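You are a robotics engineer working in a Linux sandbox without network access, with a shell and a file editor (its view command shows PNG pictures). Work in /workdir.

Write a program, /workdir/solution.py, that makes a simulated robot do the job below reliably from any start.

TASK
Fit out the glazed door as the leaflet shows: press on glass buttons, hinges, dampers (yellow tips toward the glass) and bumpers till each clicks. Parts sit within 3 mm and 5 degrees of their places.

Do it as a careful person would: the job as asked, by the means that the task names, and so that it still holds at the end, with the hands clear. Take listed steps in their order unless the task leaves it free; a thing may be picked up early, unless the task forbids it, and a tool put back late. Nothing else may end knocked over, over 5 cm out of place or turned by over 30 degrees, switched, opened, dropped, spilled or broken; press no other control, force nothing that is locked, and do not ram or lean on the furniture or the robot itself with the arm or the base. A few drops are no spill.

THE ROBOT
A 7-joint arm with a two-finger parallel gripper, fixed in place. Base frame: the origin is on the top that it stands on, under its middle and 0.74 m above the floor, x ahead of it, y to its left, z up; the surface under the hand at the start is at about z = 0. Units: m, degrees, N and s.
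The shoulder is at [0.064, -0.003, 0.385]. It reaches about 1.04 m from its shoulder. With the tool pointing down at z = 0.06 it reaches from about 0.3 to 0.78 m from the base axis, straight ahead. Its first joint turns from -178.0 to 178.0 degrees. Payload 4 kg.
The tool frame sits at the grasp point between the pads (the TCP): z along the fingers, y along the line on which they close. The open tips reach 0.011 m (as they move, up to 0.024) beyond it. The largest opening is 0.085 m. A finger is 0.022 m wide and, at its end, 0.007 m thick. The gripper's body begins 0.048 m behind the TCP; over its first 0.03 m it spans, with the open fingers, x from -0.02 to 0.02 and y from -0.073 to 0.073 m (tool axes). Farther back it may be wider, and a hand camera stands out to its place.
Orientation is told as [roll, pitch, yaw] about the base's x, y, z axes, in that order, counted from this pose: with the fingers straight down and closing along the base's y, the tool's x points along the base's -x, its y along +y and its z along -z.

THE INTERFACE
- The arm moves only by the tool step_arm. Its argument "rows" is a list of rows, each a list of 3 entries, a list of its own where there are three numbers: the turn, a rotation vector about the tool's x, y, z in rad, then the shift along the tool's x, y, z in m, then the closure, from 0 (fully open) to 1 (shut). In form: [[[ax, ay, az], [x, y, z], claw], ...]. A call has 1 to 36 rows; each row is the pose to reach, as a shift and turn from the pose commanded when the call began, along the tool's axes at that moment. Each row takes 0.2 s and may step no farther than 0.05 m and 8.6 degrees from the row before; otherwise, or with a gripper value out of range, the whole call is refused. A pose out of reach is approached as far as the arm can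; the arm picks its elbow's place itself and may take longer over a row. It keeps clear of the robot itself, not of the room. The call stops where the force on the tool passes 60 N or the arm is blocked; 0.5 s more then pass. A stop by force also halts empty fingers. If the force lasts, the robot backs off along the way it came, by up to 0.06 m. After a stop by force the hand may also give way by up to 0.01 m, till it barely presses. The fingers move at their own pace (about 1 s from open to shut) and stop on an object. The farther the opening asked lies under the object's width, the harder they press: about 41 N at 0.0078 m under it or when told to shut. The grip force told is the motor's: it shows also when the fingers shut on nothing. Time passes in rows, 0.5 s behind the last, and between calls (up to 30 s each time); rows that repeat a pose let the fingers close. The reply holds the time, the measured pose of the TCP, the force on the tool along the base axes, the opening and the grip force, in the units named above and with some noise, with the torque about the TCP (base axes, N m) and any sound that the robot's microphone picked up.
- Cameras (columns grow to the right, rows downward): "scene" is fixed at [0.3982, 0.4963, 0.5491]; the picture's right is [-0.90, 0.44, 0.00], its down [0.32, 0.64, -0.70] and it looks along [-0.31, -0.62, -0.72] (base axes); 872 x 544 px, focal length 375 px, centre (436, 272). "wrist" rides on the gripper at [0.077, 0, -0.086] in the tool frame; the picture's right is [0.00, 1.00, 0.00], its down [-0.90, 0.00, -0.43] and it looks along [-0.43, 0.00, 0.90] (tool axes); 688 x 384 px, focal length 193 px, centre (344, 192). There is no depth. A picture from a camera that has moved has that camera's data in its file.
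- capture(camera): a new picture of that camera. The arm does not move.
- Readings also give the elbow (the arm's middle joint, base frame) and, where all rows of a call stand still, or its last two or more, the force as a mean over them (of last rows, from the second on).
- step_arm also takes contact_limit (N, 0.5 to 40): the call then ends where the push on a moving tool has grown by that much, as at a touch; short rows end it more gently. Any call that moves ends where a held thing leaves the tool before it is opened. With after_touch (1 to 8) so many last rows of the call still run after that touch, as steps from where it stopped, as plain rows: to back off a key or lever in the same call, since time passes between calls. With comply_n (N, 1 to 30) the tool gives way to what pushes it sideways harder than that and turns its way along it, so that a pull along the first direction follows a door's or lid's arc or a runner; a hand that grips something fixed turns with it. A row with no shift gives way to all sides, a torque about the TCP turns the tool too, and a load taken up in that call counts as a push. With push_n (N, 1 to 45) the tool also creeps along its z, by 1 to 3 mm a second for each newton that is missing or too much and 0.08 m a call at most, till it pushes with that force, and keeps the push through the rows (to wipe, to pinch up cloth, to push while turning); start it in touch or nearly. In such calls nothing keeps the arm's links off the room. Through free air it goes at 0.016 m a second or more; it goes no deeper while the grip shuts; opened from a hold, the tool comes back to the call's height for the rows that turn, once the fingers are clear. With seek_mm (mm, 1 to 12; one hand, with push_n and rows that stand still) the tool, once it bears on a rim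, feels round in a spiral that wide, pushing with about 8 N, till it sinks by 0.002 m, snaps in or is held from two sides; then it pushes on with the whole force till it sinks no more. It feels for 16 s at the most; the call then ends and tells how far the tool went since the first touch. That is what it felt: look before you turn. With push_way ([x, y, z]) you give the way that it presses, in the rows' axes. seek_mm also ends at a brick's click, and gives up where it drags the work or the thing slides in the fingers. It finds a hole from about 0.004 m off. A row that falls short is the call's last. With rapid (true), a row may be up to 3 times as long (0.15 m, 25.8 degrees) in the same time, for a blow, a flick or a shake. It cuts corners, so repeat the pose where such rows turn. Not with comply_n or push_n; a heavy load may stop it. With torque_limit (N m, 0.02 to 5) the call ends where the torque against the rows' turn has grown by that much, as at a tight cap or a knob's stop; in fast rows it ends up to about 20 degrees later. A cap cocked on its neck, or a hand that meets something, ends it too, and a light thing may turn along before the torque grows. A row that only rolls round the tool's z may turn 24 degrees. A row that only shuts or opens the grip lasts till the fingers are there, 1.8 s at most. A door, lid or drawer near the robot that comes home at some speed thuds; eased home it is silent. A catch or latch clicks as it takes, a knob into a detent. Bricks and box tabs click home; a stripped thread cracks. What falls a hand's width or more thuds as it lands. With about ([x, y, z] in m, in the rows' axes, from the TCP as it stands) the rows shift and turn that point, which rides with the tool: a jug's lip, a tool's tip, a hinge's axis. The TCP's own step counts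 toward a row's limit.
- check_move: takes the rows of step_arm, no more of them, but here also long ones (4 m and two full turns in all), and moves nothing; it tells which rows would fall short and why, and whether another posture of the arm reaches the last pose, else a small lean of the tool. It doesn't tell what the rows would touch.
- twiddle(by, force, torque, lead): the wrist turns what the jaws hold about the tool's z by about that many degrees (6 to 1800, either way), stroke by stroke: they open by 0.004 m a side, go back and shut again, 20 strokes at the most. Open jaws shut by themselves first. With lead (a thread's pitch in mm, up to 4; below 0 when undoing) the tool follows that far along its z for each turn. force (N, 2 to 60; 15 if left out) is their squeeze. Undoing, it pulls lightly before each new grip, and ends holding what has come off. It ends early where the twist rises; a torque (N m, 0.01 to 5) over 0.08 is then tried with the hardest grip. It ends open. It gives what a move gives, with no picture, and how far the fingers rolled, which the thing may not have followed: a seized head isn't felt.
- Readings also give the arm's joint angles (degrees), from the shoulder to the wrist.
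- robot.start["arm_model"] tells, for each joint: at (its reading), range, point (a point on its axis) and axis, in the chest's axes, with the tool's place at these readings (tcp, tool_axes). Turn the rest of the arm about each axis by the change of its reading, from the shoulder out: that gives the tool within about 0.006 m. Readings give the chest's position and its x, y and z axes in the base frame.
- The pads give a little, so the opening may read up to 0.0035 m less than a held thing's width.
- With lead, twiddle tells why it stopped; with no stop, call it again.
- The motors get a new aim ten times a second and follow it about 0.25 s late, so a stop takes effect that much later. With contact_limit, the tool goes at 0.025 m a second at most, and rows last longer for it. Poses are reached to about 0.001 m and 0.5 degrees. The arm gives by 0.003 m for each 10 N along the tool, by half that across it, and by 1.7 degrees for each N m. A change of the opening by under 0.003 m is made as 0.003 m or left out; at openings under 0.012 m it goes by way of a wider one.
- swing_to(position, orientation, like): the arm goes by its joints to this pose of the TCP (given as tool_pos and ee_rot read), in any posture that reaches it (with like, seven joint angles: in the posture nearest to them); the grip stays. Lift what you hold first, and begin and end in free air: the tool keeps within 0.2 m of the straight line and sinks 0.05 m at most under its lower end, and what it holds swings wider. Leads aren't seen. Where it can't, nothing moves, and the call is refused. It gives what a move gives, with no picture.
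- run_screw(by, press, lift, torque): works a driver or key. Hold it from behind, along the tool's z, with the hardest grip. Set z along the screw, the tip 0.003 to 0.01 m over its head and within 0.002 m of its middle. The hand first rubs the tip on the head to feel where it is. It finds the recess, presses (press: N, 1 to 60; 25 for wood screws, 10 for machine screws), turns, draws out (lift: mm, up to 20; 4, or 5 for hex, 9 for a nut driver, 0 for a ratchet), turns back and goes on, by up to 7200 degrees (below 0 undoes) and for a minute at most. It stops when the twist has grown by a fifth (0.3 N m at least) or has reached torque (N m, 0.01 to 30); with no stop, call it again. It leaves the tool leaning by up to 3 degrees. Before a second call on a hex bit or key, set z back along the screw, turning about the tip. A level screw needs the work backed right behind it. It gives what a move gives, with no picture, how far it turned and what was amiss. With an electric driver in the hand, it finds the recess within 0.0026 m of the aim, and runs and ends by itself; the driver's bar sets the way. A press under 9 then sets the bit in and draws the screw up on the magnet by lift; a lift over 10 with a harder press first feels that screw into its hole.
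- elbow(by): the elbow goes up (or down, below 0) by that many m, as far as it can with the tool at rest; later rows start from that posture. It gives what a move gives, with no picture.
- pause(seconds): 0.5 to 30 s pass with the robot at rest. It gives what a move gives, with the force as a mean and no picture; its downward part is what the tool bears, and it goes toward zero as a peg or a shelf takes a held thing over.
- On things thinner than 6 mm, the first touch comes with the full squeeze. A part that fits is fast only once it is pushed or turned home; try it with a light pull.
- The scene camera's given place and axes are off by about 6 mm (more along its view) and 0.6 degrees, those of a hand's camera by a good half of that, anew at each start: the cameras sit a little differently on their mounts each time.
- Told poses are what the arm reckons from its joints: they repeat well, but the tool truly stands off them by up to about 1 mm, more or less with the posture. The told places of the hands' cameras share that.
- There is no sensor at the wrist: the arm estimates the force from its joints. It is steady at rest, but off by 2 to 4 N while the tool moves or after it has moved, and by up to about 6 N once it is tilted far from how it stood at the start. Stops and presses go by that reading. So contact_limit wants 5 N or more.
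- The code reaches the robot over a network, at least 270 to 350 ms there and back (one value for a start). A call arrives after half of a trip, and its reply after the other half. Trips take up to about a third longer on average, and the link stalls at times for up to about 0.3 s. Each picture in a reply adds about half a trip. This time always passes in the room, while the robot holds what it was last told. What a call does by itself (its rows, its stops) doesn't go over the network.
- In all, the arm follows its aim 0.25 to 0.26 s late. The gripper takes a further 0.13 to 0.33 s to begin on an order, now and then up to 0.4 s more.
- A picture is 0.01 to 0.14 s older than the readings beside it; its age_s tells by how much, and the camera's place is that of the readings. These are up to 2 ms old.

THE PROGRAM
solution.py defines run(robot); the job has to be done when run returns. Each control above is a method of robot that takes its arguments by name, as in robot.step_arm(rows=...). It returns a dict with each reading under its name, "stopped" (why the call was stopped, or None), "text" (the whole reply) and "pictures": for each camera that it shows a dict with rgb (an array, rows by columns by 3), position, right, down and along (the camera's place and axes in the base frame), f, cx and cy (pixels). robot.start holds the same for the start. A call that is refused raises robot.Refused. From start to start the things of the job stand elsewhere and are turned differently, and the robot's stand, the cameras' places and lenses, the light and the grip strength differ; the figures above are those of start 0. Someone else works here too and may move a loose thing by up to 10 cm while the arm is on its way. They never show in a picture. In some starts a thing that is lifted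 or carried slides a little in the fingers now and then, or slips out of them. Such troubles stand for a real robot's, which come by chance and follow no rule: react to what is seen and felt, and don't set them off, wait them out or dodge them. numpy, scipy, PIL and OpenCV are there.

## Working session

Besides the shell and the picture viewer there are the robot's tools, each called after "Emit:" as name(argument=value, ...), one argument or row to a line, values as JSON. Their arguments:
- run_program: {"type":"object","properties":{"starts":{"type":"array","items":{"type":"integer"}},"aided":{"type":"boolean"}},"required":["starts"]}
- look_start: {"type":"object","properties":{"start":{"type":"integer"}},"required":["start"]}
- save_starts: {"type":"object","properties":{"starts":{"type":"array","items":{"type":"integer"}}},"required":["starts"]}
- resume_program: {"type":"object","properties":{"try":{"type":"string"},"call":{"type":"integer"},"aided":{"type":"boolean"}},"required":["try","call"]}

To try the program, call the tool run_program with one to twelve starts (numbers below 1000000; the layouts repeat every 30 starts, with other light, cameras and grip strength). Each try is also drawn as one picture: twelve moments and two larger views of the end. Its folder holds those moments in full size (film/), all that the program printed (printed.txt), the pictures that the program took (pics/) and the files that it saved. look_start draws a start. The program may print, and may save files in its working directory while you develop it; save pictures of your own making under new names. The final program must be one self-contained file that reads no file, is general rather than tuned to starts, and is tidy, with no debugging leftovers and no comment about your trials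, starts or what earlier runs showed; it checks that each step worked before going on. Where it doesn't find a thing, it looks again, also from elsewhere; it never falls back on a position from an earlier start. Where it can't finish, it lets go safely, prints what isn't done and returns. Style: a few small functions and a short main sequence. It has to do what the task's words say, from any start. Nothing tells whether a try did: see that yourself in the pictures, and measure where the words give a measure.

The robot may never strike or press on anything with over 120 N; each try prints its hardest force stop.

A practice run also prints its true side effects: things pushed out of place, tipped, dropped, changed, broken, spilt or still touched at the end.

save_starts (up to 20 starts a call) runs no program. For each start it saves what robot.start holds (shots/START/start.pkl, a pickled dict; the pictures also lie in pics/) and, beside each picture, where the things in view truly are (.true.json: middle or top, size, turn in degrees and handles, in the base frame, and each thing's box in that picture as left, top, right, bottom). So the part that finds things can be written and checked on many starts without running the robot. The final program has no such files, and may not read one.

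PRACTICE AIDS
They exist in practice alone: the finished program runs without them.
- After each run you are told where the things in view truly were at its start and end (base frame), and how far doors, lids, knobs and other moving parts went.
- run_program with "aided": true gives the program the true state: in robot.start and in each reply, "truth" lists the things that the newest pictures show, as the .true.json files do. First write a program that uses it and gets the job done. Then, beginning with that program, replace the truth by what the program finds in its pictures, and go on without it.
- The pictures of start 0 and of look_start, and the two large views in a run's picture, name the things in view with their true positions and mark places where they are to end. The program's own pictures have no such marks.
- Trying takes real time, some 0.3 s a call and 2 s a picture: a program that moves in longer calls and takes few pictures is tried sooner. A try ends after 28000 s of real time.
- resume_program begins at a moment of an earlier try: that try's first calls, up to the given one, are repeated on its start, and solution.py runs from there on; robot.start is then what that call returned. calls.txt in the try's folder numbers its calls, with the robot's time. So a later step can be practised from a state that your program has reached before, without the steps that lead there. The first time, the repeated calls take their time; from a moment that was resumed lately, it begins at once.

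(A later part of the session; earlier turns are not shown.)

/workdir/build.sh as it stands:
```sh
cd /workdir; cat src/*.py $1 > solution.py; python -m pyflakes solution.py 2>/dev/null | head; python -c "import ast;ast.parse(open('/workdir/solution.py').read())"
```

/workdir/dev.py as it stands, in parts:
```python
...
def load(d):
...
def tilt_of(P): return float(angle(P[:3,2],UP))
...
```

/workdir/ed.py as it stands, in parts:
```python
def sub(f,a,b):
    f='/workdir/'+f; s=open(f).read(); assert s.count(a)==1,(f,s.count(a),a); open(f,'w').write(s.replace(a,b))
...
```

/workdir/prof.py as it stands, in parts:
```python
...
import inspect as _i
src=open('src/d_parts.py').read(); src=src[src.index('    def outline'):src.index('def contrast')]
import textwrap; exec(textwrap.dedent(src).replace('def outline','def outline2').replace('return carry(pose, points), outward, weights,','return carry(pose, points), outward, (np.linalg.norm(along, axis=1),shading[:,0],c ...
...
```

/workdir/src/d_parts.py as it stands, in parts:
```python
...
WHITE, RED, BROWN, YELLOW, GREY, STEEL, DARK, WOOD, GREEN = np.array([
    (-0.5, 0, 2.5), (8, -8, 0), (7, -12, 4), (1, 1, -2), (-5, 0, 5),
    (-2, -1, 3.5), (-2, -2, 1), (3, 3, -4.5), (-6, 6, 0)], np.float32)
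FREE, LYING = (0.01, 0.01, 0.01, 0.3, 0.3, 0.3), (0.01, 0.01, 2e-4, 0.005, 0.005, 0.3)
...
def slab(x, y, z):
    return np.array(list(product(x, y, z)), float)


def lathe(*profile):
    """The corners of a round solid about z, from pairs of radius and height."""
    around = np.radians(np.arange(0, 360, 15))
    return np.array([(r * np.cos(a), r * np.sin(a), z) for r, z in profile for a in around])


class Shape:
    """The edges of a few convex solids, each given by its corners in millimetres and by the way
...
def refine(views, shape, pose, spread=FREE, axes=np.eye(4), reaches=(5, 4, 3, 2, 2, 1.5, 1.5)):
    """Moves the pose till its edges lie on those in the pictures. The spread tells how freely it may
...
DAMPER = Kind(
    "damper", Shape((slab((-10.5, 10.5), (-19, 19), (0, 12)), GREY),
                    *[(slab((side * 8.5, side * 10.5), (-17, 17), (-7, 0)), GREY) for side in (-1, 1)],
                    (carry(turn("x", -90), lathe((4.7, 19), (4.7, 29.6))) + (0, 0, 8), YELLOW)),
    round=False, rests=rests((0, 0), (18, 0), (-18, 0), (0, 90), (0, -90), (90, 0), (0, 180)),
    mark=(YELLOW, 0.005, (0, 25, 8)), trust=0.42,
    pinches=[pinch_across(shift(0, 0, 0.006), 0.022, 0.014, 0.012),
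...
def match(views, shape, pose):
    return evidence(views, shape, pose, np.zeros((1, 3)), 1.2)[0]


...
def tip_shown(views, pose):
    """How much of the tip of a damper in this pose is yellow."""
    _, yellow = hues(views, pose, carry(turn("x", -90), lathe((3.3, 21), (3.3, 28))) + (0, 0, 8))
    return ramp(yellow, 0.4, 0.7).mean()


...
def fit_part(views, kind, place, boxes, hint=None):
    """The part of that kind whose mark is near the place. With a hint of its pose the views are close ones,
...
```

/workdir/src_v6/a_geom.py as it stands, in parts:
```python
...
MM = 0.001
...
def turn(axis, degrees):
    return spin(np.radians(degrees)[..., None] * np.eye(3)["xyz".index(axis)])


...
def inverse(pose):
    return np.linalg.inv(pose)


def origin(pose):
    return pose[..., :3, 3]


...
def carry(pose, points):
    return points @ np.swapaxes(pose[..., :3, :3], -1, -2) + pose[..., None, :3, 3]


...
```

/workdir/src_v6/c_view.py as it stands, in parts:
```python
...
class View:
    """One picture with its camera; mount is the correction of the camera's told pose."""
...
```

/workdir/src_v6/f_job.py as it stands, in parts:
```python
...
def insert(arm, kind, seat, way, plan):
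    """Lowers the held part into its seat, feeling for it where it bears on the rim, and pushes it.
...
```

```bash
cd /workdir && cat src/a_geom.py src/b_arm.py
```

```text
"""Fits out a glazed door: glass buttons, cup hinges, dampers and bumpers, in the leaflet's order.

Lengths are in metres, poses are 4 x 4 matrices, and the hand's pose is that of its fingertips.
"""
from collections import namedtuple
from copy import copy
from functools import lru_cache, partial
from itertools import cycle, product

import cv2
import numpy as np
from scipy import ndimage
from scipy.optimize import least_squares
from scipy.spatial import ConvexHull
from scipy.spatial.transform import Rotation

MM = 0.001
UP = np.array([0.0, 0.0, 1.0])


class Trouble(Exception):
    """A step that did not work out."""


class Dropped(Trouble):
    """A part that has left the fingers."""


# ---------------------------------------------------------------- geometry

def shift(*xyz):
    xyz = np.stack(np.broadcast_arrays(*xyz), -1) if len(xyz) == 3 else np.asarray(xyz[0], float)
    pose = np.tile(np.eye(4), xyz.shape[:-1] + (1, 1))
    pose[..., :3, 3] = xyz
    return pose


def spin(vector):
    vector = np.asarray(vector, float)
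    pose = shift(np.zeros_like(vector))
    pose[..., :3, :3] = Rotation.from_rotvec(vector.reshape(-1, 3)).as_matrix().reshape(vector.shape + (3,))
    return pose


def turn(axis, degrees):
    return spin(np.radians(degrees)[..., None] * np.eye(3)["xyz".index(axis)])


def nudge(step):
    """The pose of a shift and a rotation vector, six numbers in all."""
    return shift(step[..., :3]) @ spin(step[..., 3:])


def inverse(pose):
    return np.linalg.inv(pose)


def origin(pose):
    return pose[..., :3, 3]


def rotation(pose):
    return shift(-origin(pose)) @ pose


def carry(pose, points):
    return points @ np.swapaxes(pose[..., :3, :3], -1, -2) + pose[..., None, :3, 3]


def unit(vector):
    return vector / np.maximum(np.linalg.norm(vector, axis=-1, keepdims=True), 1e-12)


def distance(a, b):
    return np.linalg.norm(np.subtract(a, b), axis=-1)


def angle(a, b):
    return np.degrees(np.arccos(np.clip((unit(a) * unit(b)).sum(-1), -1, 1)))


def bearing(points):
    return np.degrees(np.arctan2(points[..., 1], points[..., 0]))


def grid(*axes):
    return [a.ravel() for a in np.meshgrid(*axes, indexing="ij")]


def combine(first, second):
    return (first.reshape(-1, 1, 4, 4) @ second.reshape(1, -1, 4, 4)).reshape(-1, 4, 4)


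def box(x, y, z, frame=np.eye(4)):
    """A solid block from its spans in millimetres, as its middle's pose and its half sizes."""
    spans = np.array([x, y, z]) * MM
    return frame @ shift(spans.mean(1)), np.abs(spans[:, 1] - spans[:, 0]) / 2


def clearance(centres, radii, boxes):
    """The least gap between each set of balls and the boxes; below zero where they overlap."""
    least = np.full(centres.shape[:-2], np.inf)
    for pose, half in boxes:
        out = np.abs((centres - origin(pose)) @ pose[:3, :3]) - half
        gap = np.linalg.norm(np.maximum(out, 0), axis=-1) + np.minimum(out.max(-1), 0) - radii
        least = np.minimum(least, gap.min(-1, initial=np.inf))
    return least


def grown(boxes, margin):
    return [(pose, half + margin) for pose, half in boxes]

# ---------------------------------------------------------------- the arm

TCP_TO_TIP = 0.025
WRIST_TO_TIP = 0.3345
OPEN = 0.085
PLAY = 0.011
CAMERA = shift(0.077, 0, -0.111)
NOTHING = np.zeros((0, 3))
DOWN = np.diag([-1.0, 1.0, -1.0, 1.0])
PLATE = box((-102, 120.5), (-131, 217), (69, 103))
FOOT = [box((-85, 85), (-36, 36), (0, 70), shift(0.06, 0, 0) @ turn("z", a)) for a in (0, 45, 90, 135)]
POST = [box((-28, 28), (-12, 12), (100, 880), shift(-0.056, 0.17, 0) @ turn("z", a)) for a in (0, 45, 90, 135)]
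COLUMN = box((10, 110), (-50, 50), (100, 430))
HEAD = box((-85, 38), (105, 235), (785, 890))
STAND = [PLATE, HEAD] + FOOT + POST
Way = namedtuple("Way", "cost poses joints")


def screened(eye, points):
    """Whether the robot's base plate hides each of the points from the eye."""
    (place, half), = grown([PLATE], 0.002)
    low, high = ((origin(place) + side * half - eye) / (points - eye + 1e-9) for side in (-1, 1))
    near, far = np.minimum(low, high).max(-1), np.maximum(low, high).min(-1)
    return (near < far) & (near < 1) & (far > 0)


def hand_balls(opening):
    """Balls that wrap the fingers, the gripper's body and its fittings, with a margin on all but the pads."""
    half = opening / 2 / MM
    back = max(0.0, opening / MM - 30) ** 2 / 230
    profile = [(10, 1, z) for z in (1, 13, 25, 38)] + [(10, 6.5, z) for z in range(1, 38, 6)] + [(7, 12.5, z) for z in range(7, 38, 6)]
    balls = [(edge * x, side * (half + y), -z - back, 1) for side in (-1, 1) for edge in (-1, 0, 1) for x, y, z in profile]
    balls += [(x, side * y, z, r) for side in (-1, 1) for x in (-8, 8) for y, z, r in
              ((half + 13, -46 - back, 13), (half + 22, -64, 15), (0.25 * half + 48, -86, 15), (22, -92, 16), (45, -108, 15))]
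    balls += [(0, 0, z, 44) for z in (-145, -175, -205, -235, -265)] + [(0, 0, -300, 56), (0, 0, -335, 60)]
    balls += [(81, 0, -130, 27), (55, 0, -140, 18)] + [(62, y, -181, 25) for y in (-30, 0, 30)]
    balls += [(-45, y, z, 18) for y in (-12, 12) for z in (-122, -143)]
    balls = np.array(balls) * MM
    return balls[:, :3], balls[:, 3]


class Arm:
    """Kinematics, clearance checks and the robot's moves."""

    def __init__(self, robot):
        self.robot, self.closure, self.load, self.clicks, self.pops = robot, 0.0, NOTHING, 0, 0
        model, chest = robot.start["arm_model"], np.array(robot.start["chest position"])
        self.axes, self.pivots = unit(np.array(model["axis"])), np.array(model["point"]) + chest
        self.tool = shift(np.array(model["tcp"]) + chest)
        self.tool[:3, :3] = Rotation.from_matrix(np.array(model["tool_axes"]).T).as_matrix()
        links = self.links(-np.array(model["at"]))
        self.tool = links[6] @ self.tool @ shift(0, 0, TCP_TO_TIP)
        self.pivots = carry(links, self.pivots[:, None])[:, 0]
        self.axes = (links[:, :3, :3] @ self.axes[..., None])[..., 0]
        self.wrist, self.limits = origin(self.tool @ shift(0, 0, -WRIST_TO_TIP)), np.array(model["range"], float)
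        self.limits[0, 1] = bearing(origin(POST[0][0]) - self.pivots[1])
        self.note(robot.start)

    def note(self, reply):
        self.reply, self.joints = reply, np.array(reply["joint angles"])
        turned = spin(Rotation.from_euler("xyz", reply["ee_rot"], degrees=True).as_rotvec())
        self.pose = shift(reply["tool_pos"]) @ turned @ DOWN @ shift(0, 0, TCP_TO_TIP)
        self.width = reply["grip_width"]
        self.clicks += str(reply.get("heard")).count("snap")
        self.pops += str(reply.get("heard")).count("pop")
        if len(self.load) and self.width < 0.005:
            self.load = NOTHING
            raise Dropped("the part has left the fingers")

    def links(self, joints):
        pose, poses = np.eye(4), []
        for k in range(joints.shape[-1]):
            step = spin(np.radians(joints[..., k, None]) * self.axes[k])
            step[..., :3, 3] = self.pivots[k] - step[..., :3, :3] @ self.pivots[k]
            pose = pose @ step
            poses.append(pose)
        return np.stack(poses, -3)

    def hands(self, joints):
        return self.links(joints)[..., 6, :, :] @ self.tool

    def reach(self, joints, point, target):
        """Bends the shoulder and the elbow till the point, which rides on the forearm, is at the target."""
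        joints, moving = joints.copy(), [0, 1, 3]
        for _ in range(9):
            links = self.links(joints[..., :4])[..., moving, :, :]
            place = carry(links[..., 2, :, :], point[..., None, :])
            axes = (links[..., :3, :3] @ self.axes[moving, :, None])[..., 0]
            rates, miss = np.cross(axes, place - carry(links, self.pivots[moving, None])[..., 0, :]), target - place[..., 0, :]
            step = np.linalg.solve(rates @ np.swapaxes(rates, -1, -2) + 1e-4 * np.eye(3), rates @ miss[..., None])
            joints[..., moving] += np.clip(np.degrees(step[..., 0]), -25, 25)
        return joints, np.linalg.norm(miss, axis=-1)

    def solve(self, poses, swivel, flipped):
        """Joint angles for each pose with the given elbow swivel and wrist side, and their room to the limits."""
        wrist = origin(poses @ shift(0, 0, -WRIST_TO_TIP))
        joints = np.zeros(wrist.shape[:-1] + (4,)) + (0, 35, 0, 100)
        joints[..., 2] = swivel
        joints[..., 0] = bearing(wrist - self.pivots[1]) + 0.6 * joints[..., 2]
        joints, miss = self.reach(joints, self.wrist, wrist)
        rest = (inverse(self.links(joints)[..., 3, :, :]) @ poses @ inverse(self.tool))[..., :3, :3]
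        side = np.where(flipped, -1, 1) * np.ones(rest.shape[:-2])
        sense = np.sign(self.axes[[4, 5, 6], [2, 1, 2]])
        side = side * sense[1]
        hand = np.stack([np.arctan2(side * rest[..., 1, 2], side * rest[..., 0, 2]),
                         side * np.arccos(np.clip(rest[..., 2, 2], -1, 1)),
                         np.arctan2(side * rest[..., 2, 1], -side * rest[..., 2, 0])], -1)
        joints = np.concatenate([joints, np.degrees(hand) * sense], -1)
        room = np.minimum(joints - self.limits[:, 0], self.limits[:, 1] - joints) - (8, 4, 8, 2, 15, 6, 12)
        return joints, np.where(miss < 2 * MM, room.min(-1), -90)

    def arm_gap(self, joints, boxes):
        points = np.array([self.pivots[1], self.pivots[3], self.wrist])
        points = carry(self.links(joints[..., :4])[..., [0, 2, 3], :, :], points[:, None])[..., 0, :]
        along = np.linspace(0.2, 1, 7)[:, None]
        centres = [points[..., k:k + 1, :] * (1 - along) + points[..., k + 1:k + 2, :] * along for k in (0, 1)]
        return clearance(np.concatenate(centres, -2), 0.065, boxes + STAND)

    def hand_gap(self, poses, opening, boxes):
        centres, radii = hand_balls(opening)
        return clearance(carry(poses, centres), radii, boxes + STAND + [COLUMN])

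    def postures(self, paths, boxes):
        """For each path of hand poses: the best joint angles to begin it with, and their cost (inf if none do)."""
        swivel, flipped = grid([-60, -30, 0, 30, 60], [False, True])
        poses = np.repeat(paths[:, None], len(swivel), 1)
        joints, room = self.solve(poses, swivel[:, None], flipped[:, None])
        jumps = np.abs(np.diff(joints, axis=2)).max((2, 3), initial=0)
        first = joints[:, :, 0]
        cost = (np.abs(swivel) / 60 + np.abs(first[..., 4]) / 90 + np.abs(first - self.joints).max(-1) / 200
                + np.clip(1 - np.abs(joints[..., 5]).min(-1) / 20, 0, 1) + np.clip(1 - room.min(-1) / 8, 0, 1))
        good = (room.min(-1) > 0) & (jumps < 70)
        good[good] = self.arm_gap(joints[good], boxes).min(-1) > 0
        cost[~good] = np.inf
        best = cost.argmin(1)
        return first[np.arange(len(paths)), best], cost.min(1)

    def choose(self, paths, costs, opening, boxes):
        """The cheapest of the paths that the hand and the arm can follow, as a Way."""
        order, best = np.argsort(costs)[:np.isfinite(costs).sum()], Way(np.inf, None, None)
        for chunk in np.array_split(order, max(1, len(order) // 100)):
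            if not len(chunk) or costs[chunk[0]] >= best.cost:
                break
            chunk = chunk[self.hand_gap(paths[chunk], opening, boxes).min(-1) > 0]
            if len(chunk):
                joints, effort = self.postures(paths[chunk], boxes)
                k = np.argmin(costs[chunk] + effort)
                best = min(best, Way(costs[chunk[k]] + effort[k], paths[chunk[k]], joints[k]), key=lambda way: way.cost)
        return best

    def detours(self, goal):
        """Rows of joint angles that lead to the goal: straight first, then with the fingertips on arcs ever higher up."""
        ends = np.array([self.joints, goal])
        tips, span = origin(self.hands(ends)), np.abs(goal - self.joints).max()
        yield np.linspace(*ends, 2 + int(span / 70))
        parts = np.linspace(0.05, 0.95, 2 + int(max(span / 50, distance(*tips) / 0.25)))[:, None]
        joints = ends[0] + parts * (ends[1] - ends[0])
        points = origin(inverse(self.links(joints)[:, 3]) @ self.hands(joints))
        polar = np.c_[bearing(tips), distance(tips[:, :2], 0), tips[:, 2]]
        heading, radius, level = (polar[0] + parts * (polar[1] - polar[0])).T
        for height, pull in product((0.08, 0.11, 0.14, 0.18, 0.24, 0.32, 0.42), (0, 1)):
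            out = radius + pull * (0.46 - radius) * np.sin(np.pi * parts[:, 0]) ** 0.5
            targets = origin(turn("z", heading) @ shift(out, 0, np.maximum(level, height)))
            yield np.vstack([ends[0], np.clip(self.reach(joints, points, targets)[0], *(self.limits + (3, -3)).T), goal])

    def route(self, goal, boxes):
        """Joint angles to pass on the way to the goal, keeping clear of the boxes; a load is carried low."""
        margin, found = 0.02 if len(self.load) else 0.04, []
        for corners in self.detours(goal):
            steps = np.concatenate([np.linspace(a, b, 3 + int(np.abs(b - a).max() / 3)) for a, b in zip(corners, corners[1:])])
            poses = self.hands(steps)
            tips = origin(poses)
            gap = np.min([self.hand_gap(poses, self.width, boxes), 3 * self.arm_gap(steps, boxes),
                          clearance(carry(poses, self.load), 0, boxes + STAND)], 0)
            wanted = np.minimum(gap[0] + 0.3 * distance(tips, tips[0]), gap[-1] + 0.3 * distance(tips, tips[-1]))
            lack = max(0, (np.minimum(margin, wanted - 0.004) - gap).max())
            rise = max(0, tips[:, 2].max() - tips[[0, -1], 2].max() - 0.02) if len(self.load) else 0
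            if gap.min() > min(gap[0], 0) - 0.004:
                found.append((10 * lack + rise, corners))
            if found and found[-1][0] == 0:
                break
        if not found:
            raise Trouble("no clear route")
        return min(found, key=lambda entry: entry[0])[1][1:]

    def swing(self, joints, pose=None, splits=3):
        """Swings to these joint angles; a swing that is refused is made in two halves."""
        pose = self.hands(joints) if pose is None else pose
        tcp = pose @ shift(0, 0, -TCP_TO_TIP)
        angles = Rotation.from_matrix((tcp @ DOWN)[:3, :3]).as_euler("xyz", degrees=True)
        try:
            self.note(self.robot.swing_to(position=origin(tcp).tolist(), orientation=angles.tolist(), like=joints.tolist()))
        except self.robot.Refused as refusal:
            if not splits:
                raise Trouble(f"a swing was refused: {refusal}") from None
            self.swing((self.joints + joints) / 2, None, splits - 1)
            self.swing(joints, pose, splits - 1)
        if splits and "left the tool" in str(self.reply["stopped"]):
            self.swing(joints, pose, splits - 1)
        if distance(origin(self.pose), origin(pose)) > 0.01:
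            raise Trouble("a swing fell short")

    def travel(self, way, boxes):
        """Swings to the first pose of the way."""
        if way.poses is None:
            raise Trouble("no clear way for the arm")
        for joints in self.route(way.joints, boxes)[:-1]:
            self.swing(joints)
        self.swing(way.joints, way.poses[0])

    def move(self, pose, pace=0.03, rest=1, **options):
        """Moves the fingertips along a straight line; tells whether they got there."""
        to_tcp = shift(0, 0, -TCP_TO_TIP)
        step = inverse(self.pose) @ pose
        twist = Rotation.from_matrix(step[:3, :3]).as_rotvec()
        count = int(min(30, 1 + max(np.linalg.norm(origin(step)) / pace, np.degrees(np.linalg.norm(twist)) / 6)))
        rows = []
        for part in [*np.linspace(0, 1, count + 1)[1:], *[1.0] * rest]:
            tcp = inverse(to_tcp) @ nudge(np.r_[origin(step), twist] * part) @ to_tcp
            rows.append([(twist * part).tolist(), origin(tcp).tolist(), self.closure])
        self.note(self.robot.step_arm(rows=rows, **options))
        return not self.reply["stopped"] and distance(origin(self.pose), origin(pose)) < 0.003

    def settle(self, pose):
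        for _ in range(3):
            if distance(origin(self.pose), origin(pose)) > 0.3 * MM:
                self.move(pose)

    def stay(self, rows=1, **options):
        self.note(self.robot.step_arm(rows=[[[0, 0, 0], [0, 0, 0], self.closure]] * rows, **options))

    def grip(self, opening, **options):
        self.closure = float(np.clip(1 - opening / OPEN, 0, 1))
        self.stay(**options)

    def downward(self, force):
        """The options for pushing straight down with that force."""
        return {"push_n": force, "push_way": (-self.pose[2, :3]).tolist()}
```

```bash
cd /workdir && cat src/c_view.py; cat dev.py ed.py
```

```text
# ---------------------------------------------------------------- pictures

class View:
    """One picture with its camera; mount is the correction of the camera's told pose."""

    def __init__(self, picture, mount=np.zeros(6), hand=None, opening=OPEN):
        self.rgb, self.focal, self.hand = picture["rgb"], picture["f"], hand
        self.centre = np.array([picture["cx"], picture["cy"]]) - 0.5
        self.told = shift(picture["position"])
        self.told[:3, :3] = Rotation.from_matrix(np.array([picture[k] for k in ("right", "down", "along")]).T).as_matrix()
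        self.pose = self.told @ nudge(mount)
        self.tone = np.log(cv2.GaussianBlur(self.rgb.astype(np.float32), (0, 0), 0.6) + 6)
        rays = self.ray(np.indices(self.rgb.shape[1::-1]).T)
        self.free = np.ascontiguousarray(~screened(origin(self.pose), origin(self.pose) + rays), np.float32)
        if hand is not None:
            self.cover_hand(opening / 2 / MM)

    @lru_cache(maxsize=12)
    def smoothed(self):
        """The colours without their grain, with the mask of what the robot leaves free."""
        return np.dstack([cv2.GaussianBlur(self.rgb.astype(np.float32), (0, 0), 0.5), self.free])

    @lru_cache(maxsize=12)
    def blurred(self, span):
        """The tones, blurred for edges of that width, with the same mask."""
        return np.dstack([cv2.GaussianBlur(self.tone, (0, 0), 0.45 * span), self.free])

    def cover_hand(self, half):
        back = max(0.0, 2 * half - 30) ** 2 / 230
        hulls = [list(product((-21, 21), (-42, 42), (-100, -76)))]
        for side in (-1, 1):
            hulls.append(list(product((-11.5, 11.5), (side * (half - 0.5), side * (half + 9)), (0.5 - back, -40 - back))))
            knuckle = list(product((-15, 15), (side * (half + 1), side * (half + 20)), (-36 - back,)))
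            hulls.append(knuckle + list(product((-21, 21), (side * 6, side * 76), (-96,))))
            hulls.append(knuckle + list(product((-16, 16), (side * (half + 38),), (-52 - back, -96))))
        for hull in hulls:
            self.paint(hull, 0)
        if half < 14:
            self.paint(list(product((-11, 11), (-half + 0.5, half - 0.5), (5, -34))), 1)

    def paint(self, corners, value):
        pixels = self.project(carry(self.hand, np.array(corners) * MM)).astype(np.float32)
        cv2.fillConvexPoly(self.free, np.round(cv2.convexHull(pixels)).astype(np.int32), value)

    def project(self, points, pose=None):
        pose = self.pose if pose is None else pose
        local = (points - origin(pose)) @ pose[:3, :3]
        return local[..., :2] / np.maximum(local[..., 2:], 0.01) * self.focal + self.centre

    def ray(self, pixels):
        slope = (np.asarray(pixels, float) - self.centre) / self.focal
        return unit(slope @ self.pose[:3, :2].T + self.pose[:3, 2])

    def ground(self, pixels, height):
        ray = self.ray(pixels)
        return origin(self.pose) + ray * (height - self.pose[2, 3]) / np.minimum(ray[..., 2:], -0.01)

    def flat(self, image, frame, size, cell):
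        """The image as seen square on to the frame's x-y plane: rows follow y, columns x."""
        x, y = (np.arange(-round(s / cell / 2), round(s / cell / 2) + 1) * cell for s in size)
        points = carry(frame, np.stack([*np.meshgrid(x, y), np.zeros((len(y), len(x)))], -1))
        return sample(image, self.project(points))


def sample(image, pixels):
    """Bilinear values of the image at the pixels; zero outside."""
    places = np.clip(pixels, -9, 9999).astype(np.float32).reshape(-1, 2)
    count = len(places)
    places = np.pad(places, ((0, 1024 - count % 1024), (0, 0))).reshape(-1, 1024, 2)
    values = cv2.remap(image, places, None, cv2.INTER_LINEAR)
    return values.reshape((-1,) + image.shape[2:])[:count].reshape(pixels.shape[:-1] + image.shape[2:])


def ramp(value, low, high):
    return np.clip((value - low) / (high - low), 0, 1)


# ---------------------------------------------------------------- the door

DOOR_TOP = 0.034
BUTTON_HOLES = [(x, y) for x in (0.14, -0.14) for y in (0.045, -0.045)]
CUP_HOLES = [(0.115, -0.1175), (-0.115, -0.1175)]
BUMPER_HOLES = [(0.17, 0.12), (-0.17, 0.12)]
SMALL_HOLES = ([(x, y, 0.005) for x, y in BUTTON_HOLES] + [(x, y, 0.008) for x, y in BUMPER_HOLES]
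               + [(x + side, y + 0.0095, 0.008) for x, y in CUP_HOLES for side in (-0.0225, 0.0225)])


def door_boxes(door, leaflet):
    """The bench, the door in its jig, and what stands behind it: the leaflet, the wall and things along the wall."""
    bench = door @ shift(0, 0, -DOOR_TOP)
    spans = [((-1500, 1500), (-1000, 1000), (-100, 0)), ((-212, 212), (-212, 162), (0, 12.5)),
             ((-190, 190), (-140, 140), (0, 34.5)), ((-208, 208), (-32, 32), (0, 30)), ((-42, 42), (-160, 160), (0, 30)),
             ((94, 136), (-196, -170), (0, 38.5)), ((-136, -94), (-196, -170), (0, 38.5)),
             ((-1500, 1500), (390, 600), (0, 2000)), ((-800, -560), (255, 400), (0, 200)), ((540, 800), (230, 400), (0, 80))]
    return [box(*span, bench) for span in spans] + [box((-224, 224), (-4, 100), (0, 320), door @ leaflet @ turn("x", -27))]


def spot_door(views):
    """A rough pose of the door's top: its frame is greener than the jig, and the label on its hinge side is blue."""
    cell, centre = 0.005, shift(0.35, 0, DOOR_TOP)
    seen, hues = 0, 0
    for view in views:
        r, g, b = cv2.split(view.tone)
        layers = view.flat(cv2.merge([view.free * (view.tone.max(-1) > 3.7), g - r, b - r]), centre, (1.2, 1.6), cell)
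        weight, hue = layers[..., :1], layers[..., 1:]
        around = cv2.blur(weight * hue, (15, 15)) / (cv2.blur(weight, (15, 15))[..., None] + 1e-3)
        seen, hues = seen + weight, hues + weight * np.tanh((hue - around) / (0.08, 0.5))
    green, blue = cv2.split((hues / np.maximum(seen, 1)).astype(np.float32))
    points = np.stack([*np.meshgrid(*[np.arange(-54, 55) * cell] * 2), np.zeros((109, 109))], -1)
    best = (-1, None)
    for yaw in np.arange(0, 360, 1.5):
        x, y, _ = np.moveaxis(carry(turn("z", -yaw), points), -1, 0)
        beyond = np.maximum(np.abs(x) - 0.19, np.abs(y) - 0.14)
        rim = -np.clip(beyond / cell, -1, 1) * (np.abs(beyond) < 0.02) / 1800
        label = ((np.abs(x) < 0.025) & (np.abs(y + 0.112) < 0.015)) / 200
        score = cv2.filter2D(green, -1, rim.astype(np.float32)) + cv2.filter2D(blue, -1, label.astype(np.float32))
        row, column = np.unravel_index(score.argmax(), score.shape)
        place = shift((column - score.shape[1] // 2) * cell, (row - score.shape[0] // 2) * cell, 0)
        best = max(best, (score.max(), centre @ place @ turn("z", yaw)), key=lambda entry: entry[0])
    return best[1]


def spot_leaflet(views, door):
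    """The middle of the leaflet's foot in the door's frame: the line behind the jig at which the bench gives way to white card."""
    def best(feet, half):
        across, along = grid(np.array([-5, -2, 2, 5]) * MM, np.arange(-half, half + MM, 0.01))
        score = 0
        for view in views:
            pixels = view.project(carry(door @ feet, origin(shift(along, across, 0)))).reshape(len(feet), 4, -1, 2)
            blue, free = sample(view.tone[..., 2], pixels), sample(view.free, pixels)
            score = score + ((np.tanh(blue[:, 2:].mean(1) - blue[:, :2].mean(1)) - 0.2) * (free.min(1) > 0.95)).sum(1)
        return feet[np.argmax(score)]

    y, yaw = grid(np.arange(0.178, 0.225, MM), np.arange(-6, 6.1, 0.5))
    foot = best(shift(0, y, -DOOR_TOP) @ turn("z", yaw), 0.12)
    return best(foot @ shift(np.arange(-0.12, 0.121, 0.002), 0, 0), 0.205)


def spot_hole(view, frame, diameter, radius):
    """The pixel of the middle of a dark hole that lies within the radius of the frame's origin, or None."""
    cell, size = 0.25 * MM, 2 * radius + 2 * diameter
    green, free = (view.flat(layer, frame, (size, size), cell) for layer in (view.rgb[..., 1].astype(np.float32), view.free))
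    paint = np.percentile(green, 70)
    labels, count = ndimage.label(green < 0.62 * paint)
    for k in range(1, count + 1):
        blob = labels == k
        around = ndimage.binary_dilation(blob, iterations=6)
        if not 0.55 < blob.sum() * cell ** 2 / (np.pi / 4 * diameter ** 2) < 1.3 or free[around].min() < 1:
            continue
        rim = np.median(green[around & ~ndimage.binary_dilation(blob, iterations=4)])
        if rim < 0.75 * paint:
            continue
        weight = ramp(green, 0.85 * rim, 0.45 * paint)
        y, x = (np.array(ndimage.center_of_mass(weight * around)) - len(green) // 2) * cell
        if np.hypot(x, y) < radius:
            return view.project(origin(frame @ shift(x, y, 0)))
    return None


def gauge_door(views, door, radius):
    """The door's pose and the camera's mount that best explain where the small holes appear."""
    sights = [(view, np.array([x, y, 0]), spot_hole(view, door @ shift(x, y, 0), diameter, radius))
              for view in views for x, y, diameter in SMALL_HOLES]
    sights = [sight for sight in sights if sight[2] is not None]
    if len(sights) < 12:
        raise Trouble("too few of the door's holes were seen")
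    spread = np.array([0.004] * 3 + [0.007] * 3 + [0.02, 0.02, 0.002, 0.1])

    def moved(x):
        return door @ nudge(np.r_[x[6:9], 0, 0, x[9]])

    def misses(x):
        pose, mount = moved(x), nudge(x[:6])
        return np.concatenate([view.project(carry(pose, hole[None])[0], view.told @ mount) - pixel
                               for view, hole, pixel in sights] + [0.3 * x / spread])

    fit = least_squares(misses, np.zeros(10), x_scale=spread, loss="soft_l1", f_scale=0.5)
    return moved(fit.x), fit.x[:6]
import pickle,time,json,glob,sys,os
exec(''.join(open(f).read() for f in sorted(glob.glob('/workdir/src/[a-z]_*.py'))))
def truths(s):
    T={}
    for c in ('scene','wrist'):
        for t in json.load(open(f'shots/{s}/pics/000_{c}.true.json'))['things']: T[(t['name'],tuple(t['centre']))]=t
    return list(T.values())
def tip_of(r): return shift(r['tool_pos'])@spin(Rotation.from_euler('xyz',r['ee_rot'],degrees=True).as_rotvec())@DOWN@shift(0,0,TCP_TO_TIP)
def yaw_of(T): return np.degrees(np.arctan2(T[1,0],T[0,0]))
def tile(ims,cols):
    ims=list(ims); h=max(i.shape[0] for i in ims); w=max(i.shape[1] for i in ims)
    ims=[np.pad(i,((0,h-i.shape[0]),(0,w-i.shape[1]),(0,0))) for i in ims]
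    while len(ims)%cols: ims.append(ims[0]*0)
    return np.vstack([np.hstack(ims[i:i+cols]) for i in range(0,len(ims),cols)])
def save(n,im): cv2.imwrite(f'/workdir/v/{n}',np.ascontiguousarray(im[...,::-1]))
def load(d):
    D=pickle.load(open(d+'/data.pkl','rb'))
    for e in D['log']:
        p=dict(e['pic']); p['rgb']=cv2.imdecode(p['rgb'],1); e['view']=View(p,D['mount'],e['hand'],e['width'])
    G=[]
    for e in D['log']:
        if isinstance(e['tag'],dict):
            if G and G[-1][0] is e['tag']: G[-1][1].append(e['view'])
            else: G.append((e['tag'],[e['view']]))
    D['groups']=G; D['survey']=[e['view'] for e in D['log'] if e['tag']=='survey']; D['doorviews']=[e['view'] for e in D['log'] if e['tag']=='door']
    return D
def patch(v,P,r,sc):
    u,w=v.project(np.array(P)); M=np.array([[sc,0,(r-u)*sc],[0,sc,(r-w)*sc]]); return cv2.warpAffine(v.rgb,M,(int(2*r*sc),)*2,flags=cv2.INTER_CUBIC),M
KD={'glass button':BUTTON,'door bumper':BUMPER,'cup hinge':HINGE,'clip-on damper':DAMPER}
SH={k:v.shape for k,v in KD.items()}
np.set_printoptions(precision=3,suppress=True,linewidth=200)
def draw(v,shape,pose,r,sc,extra=None):
    c=carry(pose,shape.middle[None])[0]; im,M=patch(v,c,r,sc); pts,out,w,pa=shape.outline(v,pose)
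    for p,q in zip(v.project(pts)@M[:,:2].T+M[:,2],pa): cv2.circle(im,tuple(np.round(p*16).astype(int)),14,(0,255,0) if q.any() else (255,0,255),-1,cv2.LINE_AA,4)
    if extra: cv2.putText(im,extra,(3,14),0,.45,(255,255,0),1)
    return im
def tilt_of(P): return float(angle(P[:3,2],UP))
DS=sorted(glob.glob('/workdir/runs/01[01]_*'))

def alltruth(D):
    T={}
    for e in D['log']:
        for t in e['truth']: T[(t['name'],tuple(t['centre']))]=t
    return list(T.values())
def offline(s):
    """a Bench for layout s without a robot, with true things"""
    class R: pass
    r=R(); r.start=pickle.load(open(f'/workdir/shots/{s%30}/start.pkl','rb')); return Bench(Arm(r))
def seats_of(door):
    return {'glass button':[door@shift(x,y,0) for x,y in BUTTON_HOLES],'hinge':[door@shift(x,y,0) for x,y in CUP_HOLES],'damper':[door@shift(x,y-.0478,.018) for x,y in CUP_HOLES],'bumper':[door@shift(x,y,0) for x,y in BUMPER_HOLES]}
def run_data(d):
    D=pickle.load(open(f'/workdir/runs/{d}/data.pkl','rb'))
    for e in D['pics']:
        p=dict(e['pic']); p['rgb']=cv2.imdecode(p['rgb'],1); e['p']=p
    D['view']=lambda k:View(D['pics'][k]['p'],D['mount'],D['pics'][k]['hand'],D['pics'][k]['width'])
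    return D
KN={k.name:k for k in KD.values()}
def draw_boxes(v,boxes,sc=2,col=(0,255,255)):
    im=cv2.resize(v.rgb,None,fx=sc,fy=sc,interpolation=cv2.INTER_CUBIC)
    for pose,half in boxes:
        if half.max()>.5: continue
        C=np.array(list(product((-1,1),repeat=3)))
        for a in range(8):
            for b in range(a):
                if (C[a]!=C[b]).sum()==1:
                    P=carry(pose,np.linspace(C[a],C[b],60)*half); P=P[((P-origin(v.pose))@v.pose[:3,2])>.02]
                    for p in (v.project(P)+.5)*sc-.5: cv2.circle(im,tuple(np.round(np.clip(p,-9999,9999)*16).astype(int)),10,col,-1,cv2.LINE_AA,4)
    return im
def sub(f,a,b):
    f='/workdir/'+f; s=open(f).read(); assert s.count(a)==1,(f,s.count(a),a); open(f,'w').write(s.replace(a,b))
def between(f,a,b,new):
    f='/workdir/'+f; s=open(f).read(); i=s.index(a); j=s.index(b,i) if b else len(s); open(f,'w').write(s[:i]+new+s[j:])
```

View /workdir/v/a.png

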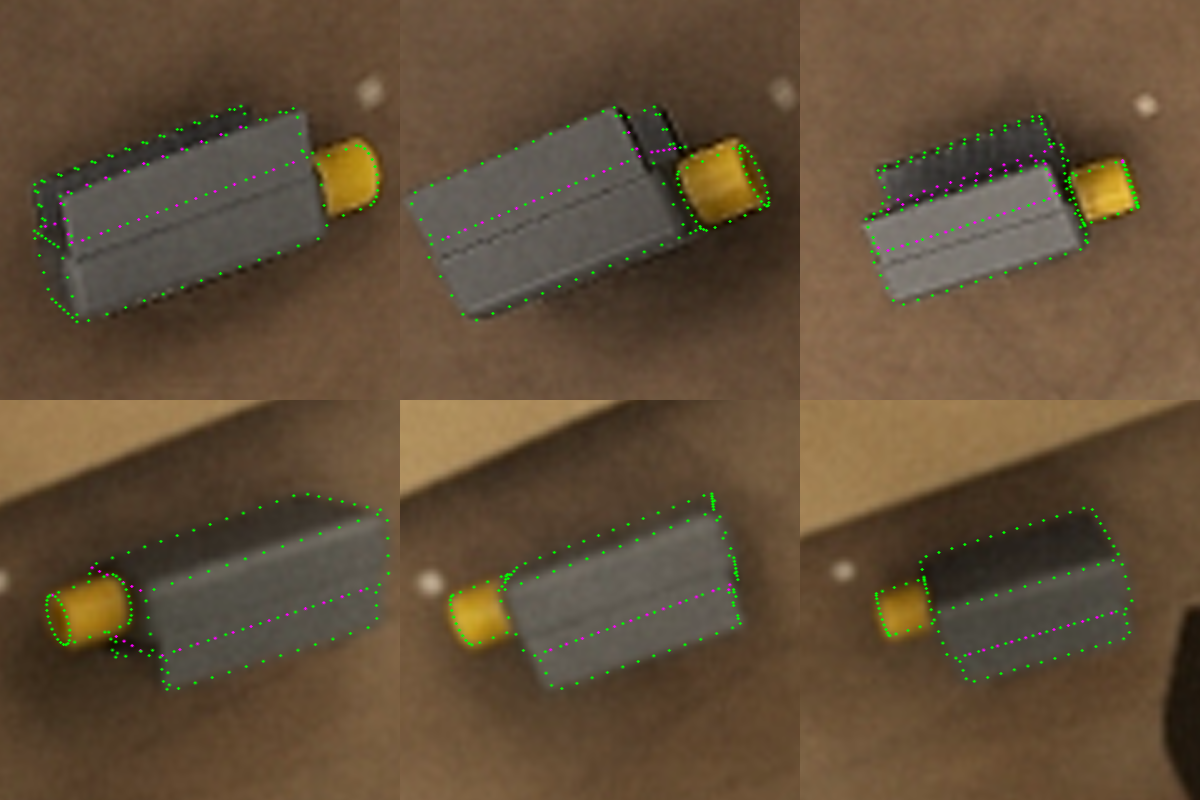

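```bash
cd /workdir && cat > t3.py <<'EOF'
from dev import *
O=sum((pickle.load(open(f'/tmp/damp{k}.pkl','rb')) for k in (0,1)),[])
side=[o for o in O if o['truth']['tilt']==90]; up=[o for o in O if o['truth']['tilt']!=90][::8]
for o in side+up:
    o['V']=[View(dict(p,rgb=cv2.imdecode(im,1)),o['mount'],h,w) for im,p,h,w in o['pics']]
    C=sorted([c for c in o['c'] if not c[4]],key=lambda c:-c[0]); tt=o['truth']['tilt']
    o['g']=[c[1] for c in C if abs(tilt_of(c[1])-tt)<14][0]; o['w']=[c[1] for c in C if abs(tilt_of(c[1])-tt)>=14][0]
del O
def mk(hw=10.5,y0=-19,y1=19,top=12,split=0,l0=-17,l1=17,bot=-7,inner=8.5,r=4.7,t0=19,t1=29.6,tz=8):
    return Shape((slab((-hw,hw),(y0,y1),(split,top)),GREY),*[(slab((s*inner,s*hw),(l0,l1),(bot,split)),GREY) for s in (-1,1)],(carry(turn("x",-90),lathe((r,t0),(r,t1)))+(0,0,tz),YELLOW))
def ev(**k):
    sh=mk(**k); out=[]
    for grp in (side,up):
        R=np.array([[match(o['V'],sh,refine(o['V'],sh,o[w],LYING)) for w in 'gw'] for o in grp]); out.append(R)
    return out
def show(k):
    s,u=ev(**k); print(k,'side',s.mean(0),(s[:,0]-s[:,1]).round(2),'up',u.mean(0),(u[:,0]-u[:,1]).min().round(2),flush=True)
for k in eval(sys.argv[1]): show(k)
EOF
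(OMP_NUM_THREADS=1 python t3.py "[{},dict(l0=-19,l1=19),dict(l0=-18,l1=18,y0=-18,y1=18),dict(split=2.5),dict(split=2.5,l0=-19,l1=19),dict(y0=-17.5,l1=19,l0=-17.5),dict(hw=11),dict(hw=10)]" > o1.txt &  OMP_NUM_THREADS=1 python t3.py "[dict(top=13),dict(top=11),dict(bot=-8),dict(bot=-6),dict(tz=9),dict(tz=7),dict(r=5),dict(t1=28.5),dict(inner=9.2)]" > o2.txt; wait); cat o1.txt o2.txt
```

```text
{} side [0.544 0.528] [ 0.1   0.02 -0.01 -0.01  0.01 -0.    0.01] up [0.707 0.531] 0.02
{'l0': -19, 'l1': 19} side [0.518 0.519] [ 0.09  0.01 -0.04 -0.02 -0.01 -0.03 -0.  ] up [0.689 0.518] 0.03
{'l0': -18, 'l1': 18, 'y0': -18, 'y1': 18} side [0.558 0.514] [0.1  0.06 0.01 0.02 0.03 0.03 0.06] up [0.695 0.537] -0.01
{'split': 2.5} side [0.573 0.521] [0.09 0.03 0.01 0.05 0.05 0.08 0.07] up [0.702 0.529] 0.02
{'split': 2.5, 'l0': -19, 'l1': 19} side [0.543 0.511] [ 0.05  0.02 -0.01  0.03  0.03  0.06  0.05] up [0.683 0.517] 0.04
{'y0': -17.5, 'l1': 19, 'l0': -17.5} side [0.544 0.516] [ 0.09  0.05 -0.02  0.    0.    0.03  0.05] up [0.692 0.534] 0.0
{'hw': 11} side [0.544 0.468] [0.15 0.1  0.03 0.08 0.05 0.06 0.07] up [0.688 0.507] 0.03
{'hw': 10} side [0.543 0.565] [ 0.06 -0.   -0.05 -0.07 -0.02 -0.03 -0.04] up [0.715 0.545] 0.02
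{'top': 13} side [0.534 0.524] [ 0.1   0.01 -0.01 -0.02  0.01 -0.02 -0.  ] up [0.702 0.504] 0.06
{'top': 11} side [0.542 0.522] [ 0.11  0.01  0.01  0.   -0.02  0.02  0.02] up [0.707 0.55 ] -0.01
{'bot': -8} side [0.541 0.523] [0.08 0.02 0.   0.   0.   0.   0.01] up [0.705 0.526] 0.02
{'bot': -6} side [0.552 0.53 ] [ 0.11 -0.   -0.01  0.02 -0.01  0.02  0.03] up [0.708 0.534] 0.02
{'tz': 9} side [0.53  0.525] [ 0.09  0.   -0.01 -0.03 -0.   -0.01 -0.01] up [0.704 0.538] 0.01
{'tz': 7} side [0.553 0.53 ] [ 0.12  0.02 -0.01 -0.    0.01  0.02  0.01] up [0.707 0.52 ] 0.03
{'r': 5} side [0.546 0.528] [ 0.11  0.02 -0.01 -0.01  0.01  0.01  0.01] up [0.706 0.533] 0.02
{'t1': 28.5} side [0.532 0.523] [ 0.1   0.01 -0.02 -0.02 -0.    0.01 -0.  ] up [0.695 0.518] 0.02
{'inner': 9.2} side [0.543 0.531] [ 0.1   0.02 -0.02 -0.01 -0.03  0.    0.01] up [0.706 0.534] 0.02
```

```bash
cd /workdir && (OMP_NUM_THREADS=1 python t3.py "[dict(split=2.5,hw=10.7),dict(split=2.5,hw=10.7,y0=-18.5,y1=18.5),dict(split=2.5,y0=-18.5,y1=18.5),dict(split=2.5,y0=-18,y1=18),dict(split=2.5,y0=-18,y1=19)]" > o1.txt &  OMP_NUM_THREADS=1 python t3.py "[dict(split=3),dict(split=2),dict(split=2.5,hw=10.7,top=12.5),dict(split=2.5,hw=10.7,tz=7.5),dict(split=2.5,hw=10.7,tz=7.5,top=12.5,bot=-6.5)]" > o2.txt; wait); cat o1.txt o2.txt
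```

```text
{'split': 2.5, 'hw': 10.7} side [0.574 0.498] [0.11 0.05 0.02 0.08 0.07 0.11 0.1 ] up [0.698 0.518] 0.02
{'split': 2.5, 'hw': 10.7, 'y0': -18.5, 'y1': 18.5} side [0.578 0.5  ] [0.11 0.06 0.01 0.08 0.07 0.09 0.12] up [0.701 0.526] 0.02
{'split': 2.5, 'y0': -18.5, 'y1': 18.5} side [0.579 0.521] [ 0.08  0.03 -0.01  0.06  0.06  0.08  0.09] up [0.706 0.537] 0.01
{'split': 2.5, 'y0': -18, 'y1': 18} side [0.583 0.515] [ 0.09  0.05 -0.    0.09  0.07  0.11  0.09] up [0.697 0.536] -0.0
{'split': 2.5, 'y0': -18, 'y1': 19} side [0.569 0.525] [ 0.07  0.02 -0.03  0.05  0.05  0.08  0.07] up [0.702 0.533] 0.02
{'split': 3} side [0.574 0.52 ] [0.12 0.05 0.03 0.03 0.06 0.05 0.05] up [0.701 0.528] 0.03
{'split': 2} side [0.596 0.521] [0.13 0.02 0.04 0.08 0.06 0.08 0.11] up [0.705 0.53 ] 0.02
{'split': 2.5, 'hw': 10.7, 'top': 12.5} side [0.577 0.499] [0.13 0.05 0.04 0.07 0.07 0.09 0.09] up [0.699 0.508] 0.04
{'split': 2.5, 'hw': 10.7, 'tz': 7.5} side [0.577 0.502] [0.11 0.06 0.02 0.07 0.07 0.11 0.09] up [0.699 0.514] 0.03
{'split': 2.5, 'hw': 10.7, 'tz': 7.5, 'top': 12.5, 'bot': -6.5} side [0.604 0.501] [0.18 0.05 0.07 0.1  0.07 0.12 0.12] up [0.699 0.502] 0.05
```

```bash
cd /workdir && cat > t4.py <<'EOF'
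from dev import *
O=pickle.load(open(f'/tmp/damp{sys.argv[1]}.pkl','rb'))
out=[]
for o in O:
    V=[View(dict(p,rgb=cv2.imdecode(im,1)),o['mount'],h,w) for im,p,h,w in o['pics']]
    new=fit_part(V,DAMPER,o['place'],o['boxes'],o['hint'])
    old=max(o['c'],key=lambda c:c[0]-.04*c[4])
    out.append((o['run'],o['t'],o['truth']['tilt'],old[0]-.04*old[4],tilt_of(old[1]),new.score,tilt_of(new.pose),origin(inverse(old[1])@new.pose)/MM))
pickle.dump(out,open(f'/tmp/o{sys.argv[1]}.pkl','wb'))
EOF
python - <<'EOF'
import sys; sys.path.insert(0,'/workdir')
from ed import *
sub('src/d_parts.py','''Shape((slab((-10.5, 10.5), (-19, 19), (0, 12)), GREY),
                    *[(slab((side * 8.5, side * 10.5), (-17, 17), (-7, 0)), GREY) for side in (-1, 1)],
                    (carry(turn("x", -90), lathe((4.7, 19), (4.7, 29.6))) + (0, 0, 8), YELLOW)),''','''Shape((slab((-10.7, 10.7), (-19, 19), (2, 12)), GREY),
                    *[(slab((side * 8.5, side * 10.7), (-17, 17), (-7, 2)), GREY) for side in (-1, 1)],
                    (carry(turn("x", -90), lathe((4.7, 19), (4.7, 29.6))) + (0, 0, 7.3), YELLOW)),''')
sub('src/d_parts.py','(0, 25, 8)), trust','(0, 25, 7.3)), trust')
sub('src/d_parts.py','lathe((3.3, 21), (3.3, 28))) + (0, 0, 8))','lathe((3.3, 21), (3.3, 28))) + (0, 0, 7.3))')
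EOF
(OMP_NUM_THREADS=1 python t4.py 0 & OMP_NUM_THREADS=1 python t4.py 1; wait)
python - <<'EOF'
import pickle,numpy as np
R=sum((pickle.load(open(f'/tmp/o{k}.pkl','rb')) for k in (0,1)),[])
for r in R:
    if abs(r[2]-r[4])>6 or abs(r[2]-r[6])>6 or r[2]==90 or r[5]<.45: print(r[0],r[1],r[2],'old',round(r[3],2),round(r[4]),'new',round(r[5],2),round(r[6]),r[7].round(1))
G=[r for r in R if abs(r[4]-r[6])<3]; d=np.array([r[7] for r in G]); print(len(G),len(R),d.mean(0),d.std(0),np.mean([r[5]-r[3] for r in G]))
EOF
```

```text
043_start8 1041.7 90 old 0.47 90 new 0.52 90 [-0.2  0.  -0. ]
045_start14 852.5 0 old 0.39 0 new 0.38 0 [-0.1  0.  -0. ]
046_start17 1432.6 90 old 0.51 90 new 0.5 90 [-0.2 -0.   0. ]
057_start83 495 90 old 0.48 0 new 0.52 90 [-2.5 -0.6  3.7]
057_start83 659 90 old 0.49 0 new 0.57 90 [-3.   0.1  3.7]
043_start17 1160.3 90 old 0.5 90 new 0.52 90 [-0.2  0.1  0.2]
049_start25 1033.5 0 old 0.35 0 new 0.33 0 [-0. -0. -0.]
057_start83 571 90 old 0.5 0 new 0.57 90 [-3.   0.2  3.9]
057_start83 738 90 old 0.49 90 new 0.59 90 [-0.2 -0.   0. ]
126 130 [-0.02574023  0.00078627  0.00718628] [0.08103862 0.06039008 0.07535784] -0.01162012717346685
```

```bash
cd /workdir && sh build.sh && rm -rf src_v7 && cp -r src src_v7 && python - <<'EOF'
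import ast,re
s=open('solution.py').read(); t=ast.parse(s)
names=set()
for n in ast.walk(t):
    if isinstance(n,(ast.FunctionDef,ast.ClassDef)): names.add(n.name)
for n in t.body:
    if isinstance(n,ast.Assign):
        for x in ast.walk(n):
            if isinstance(x,ast.Name) and isinstance(x.ctx,ast.Store): names.add(x.id)
    if isinstance(n,(ast.Import,ast.ImportFrom)):
        for a in n.names: names.add(a.asname or a.name)
print([n for n in names if len(re.findall(r'\b'+re.escape(n)+r'\b',s))<2])
print(len(s.splitlines()),max(map(len,s.splitlines())), re.findall(r'open\(|pickle|truth',s))
EOF
```

```text
[]
1562 135 []
```

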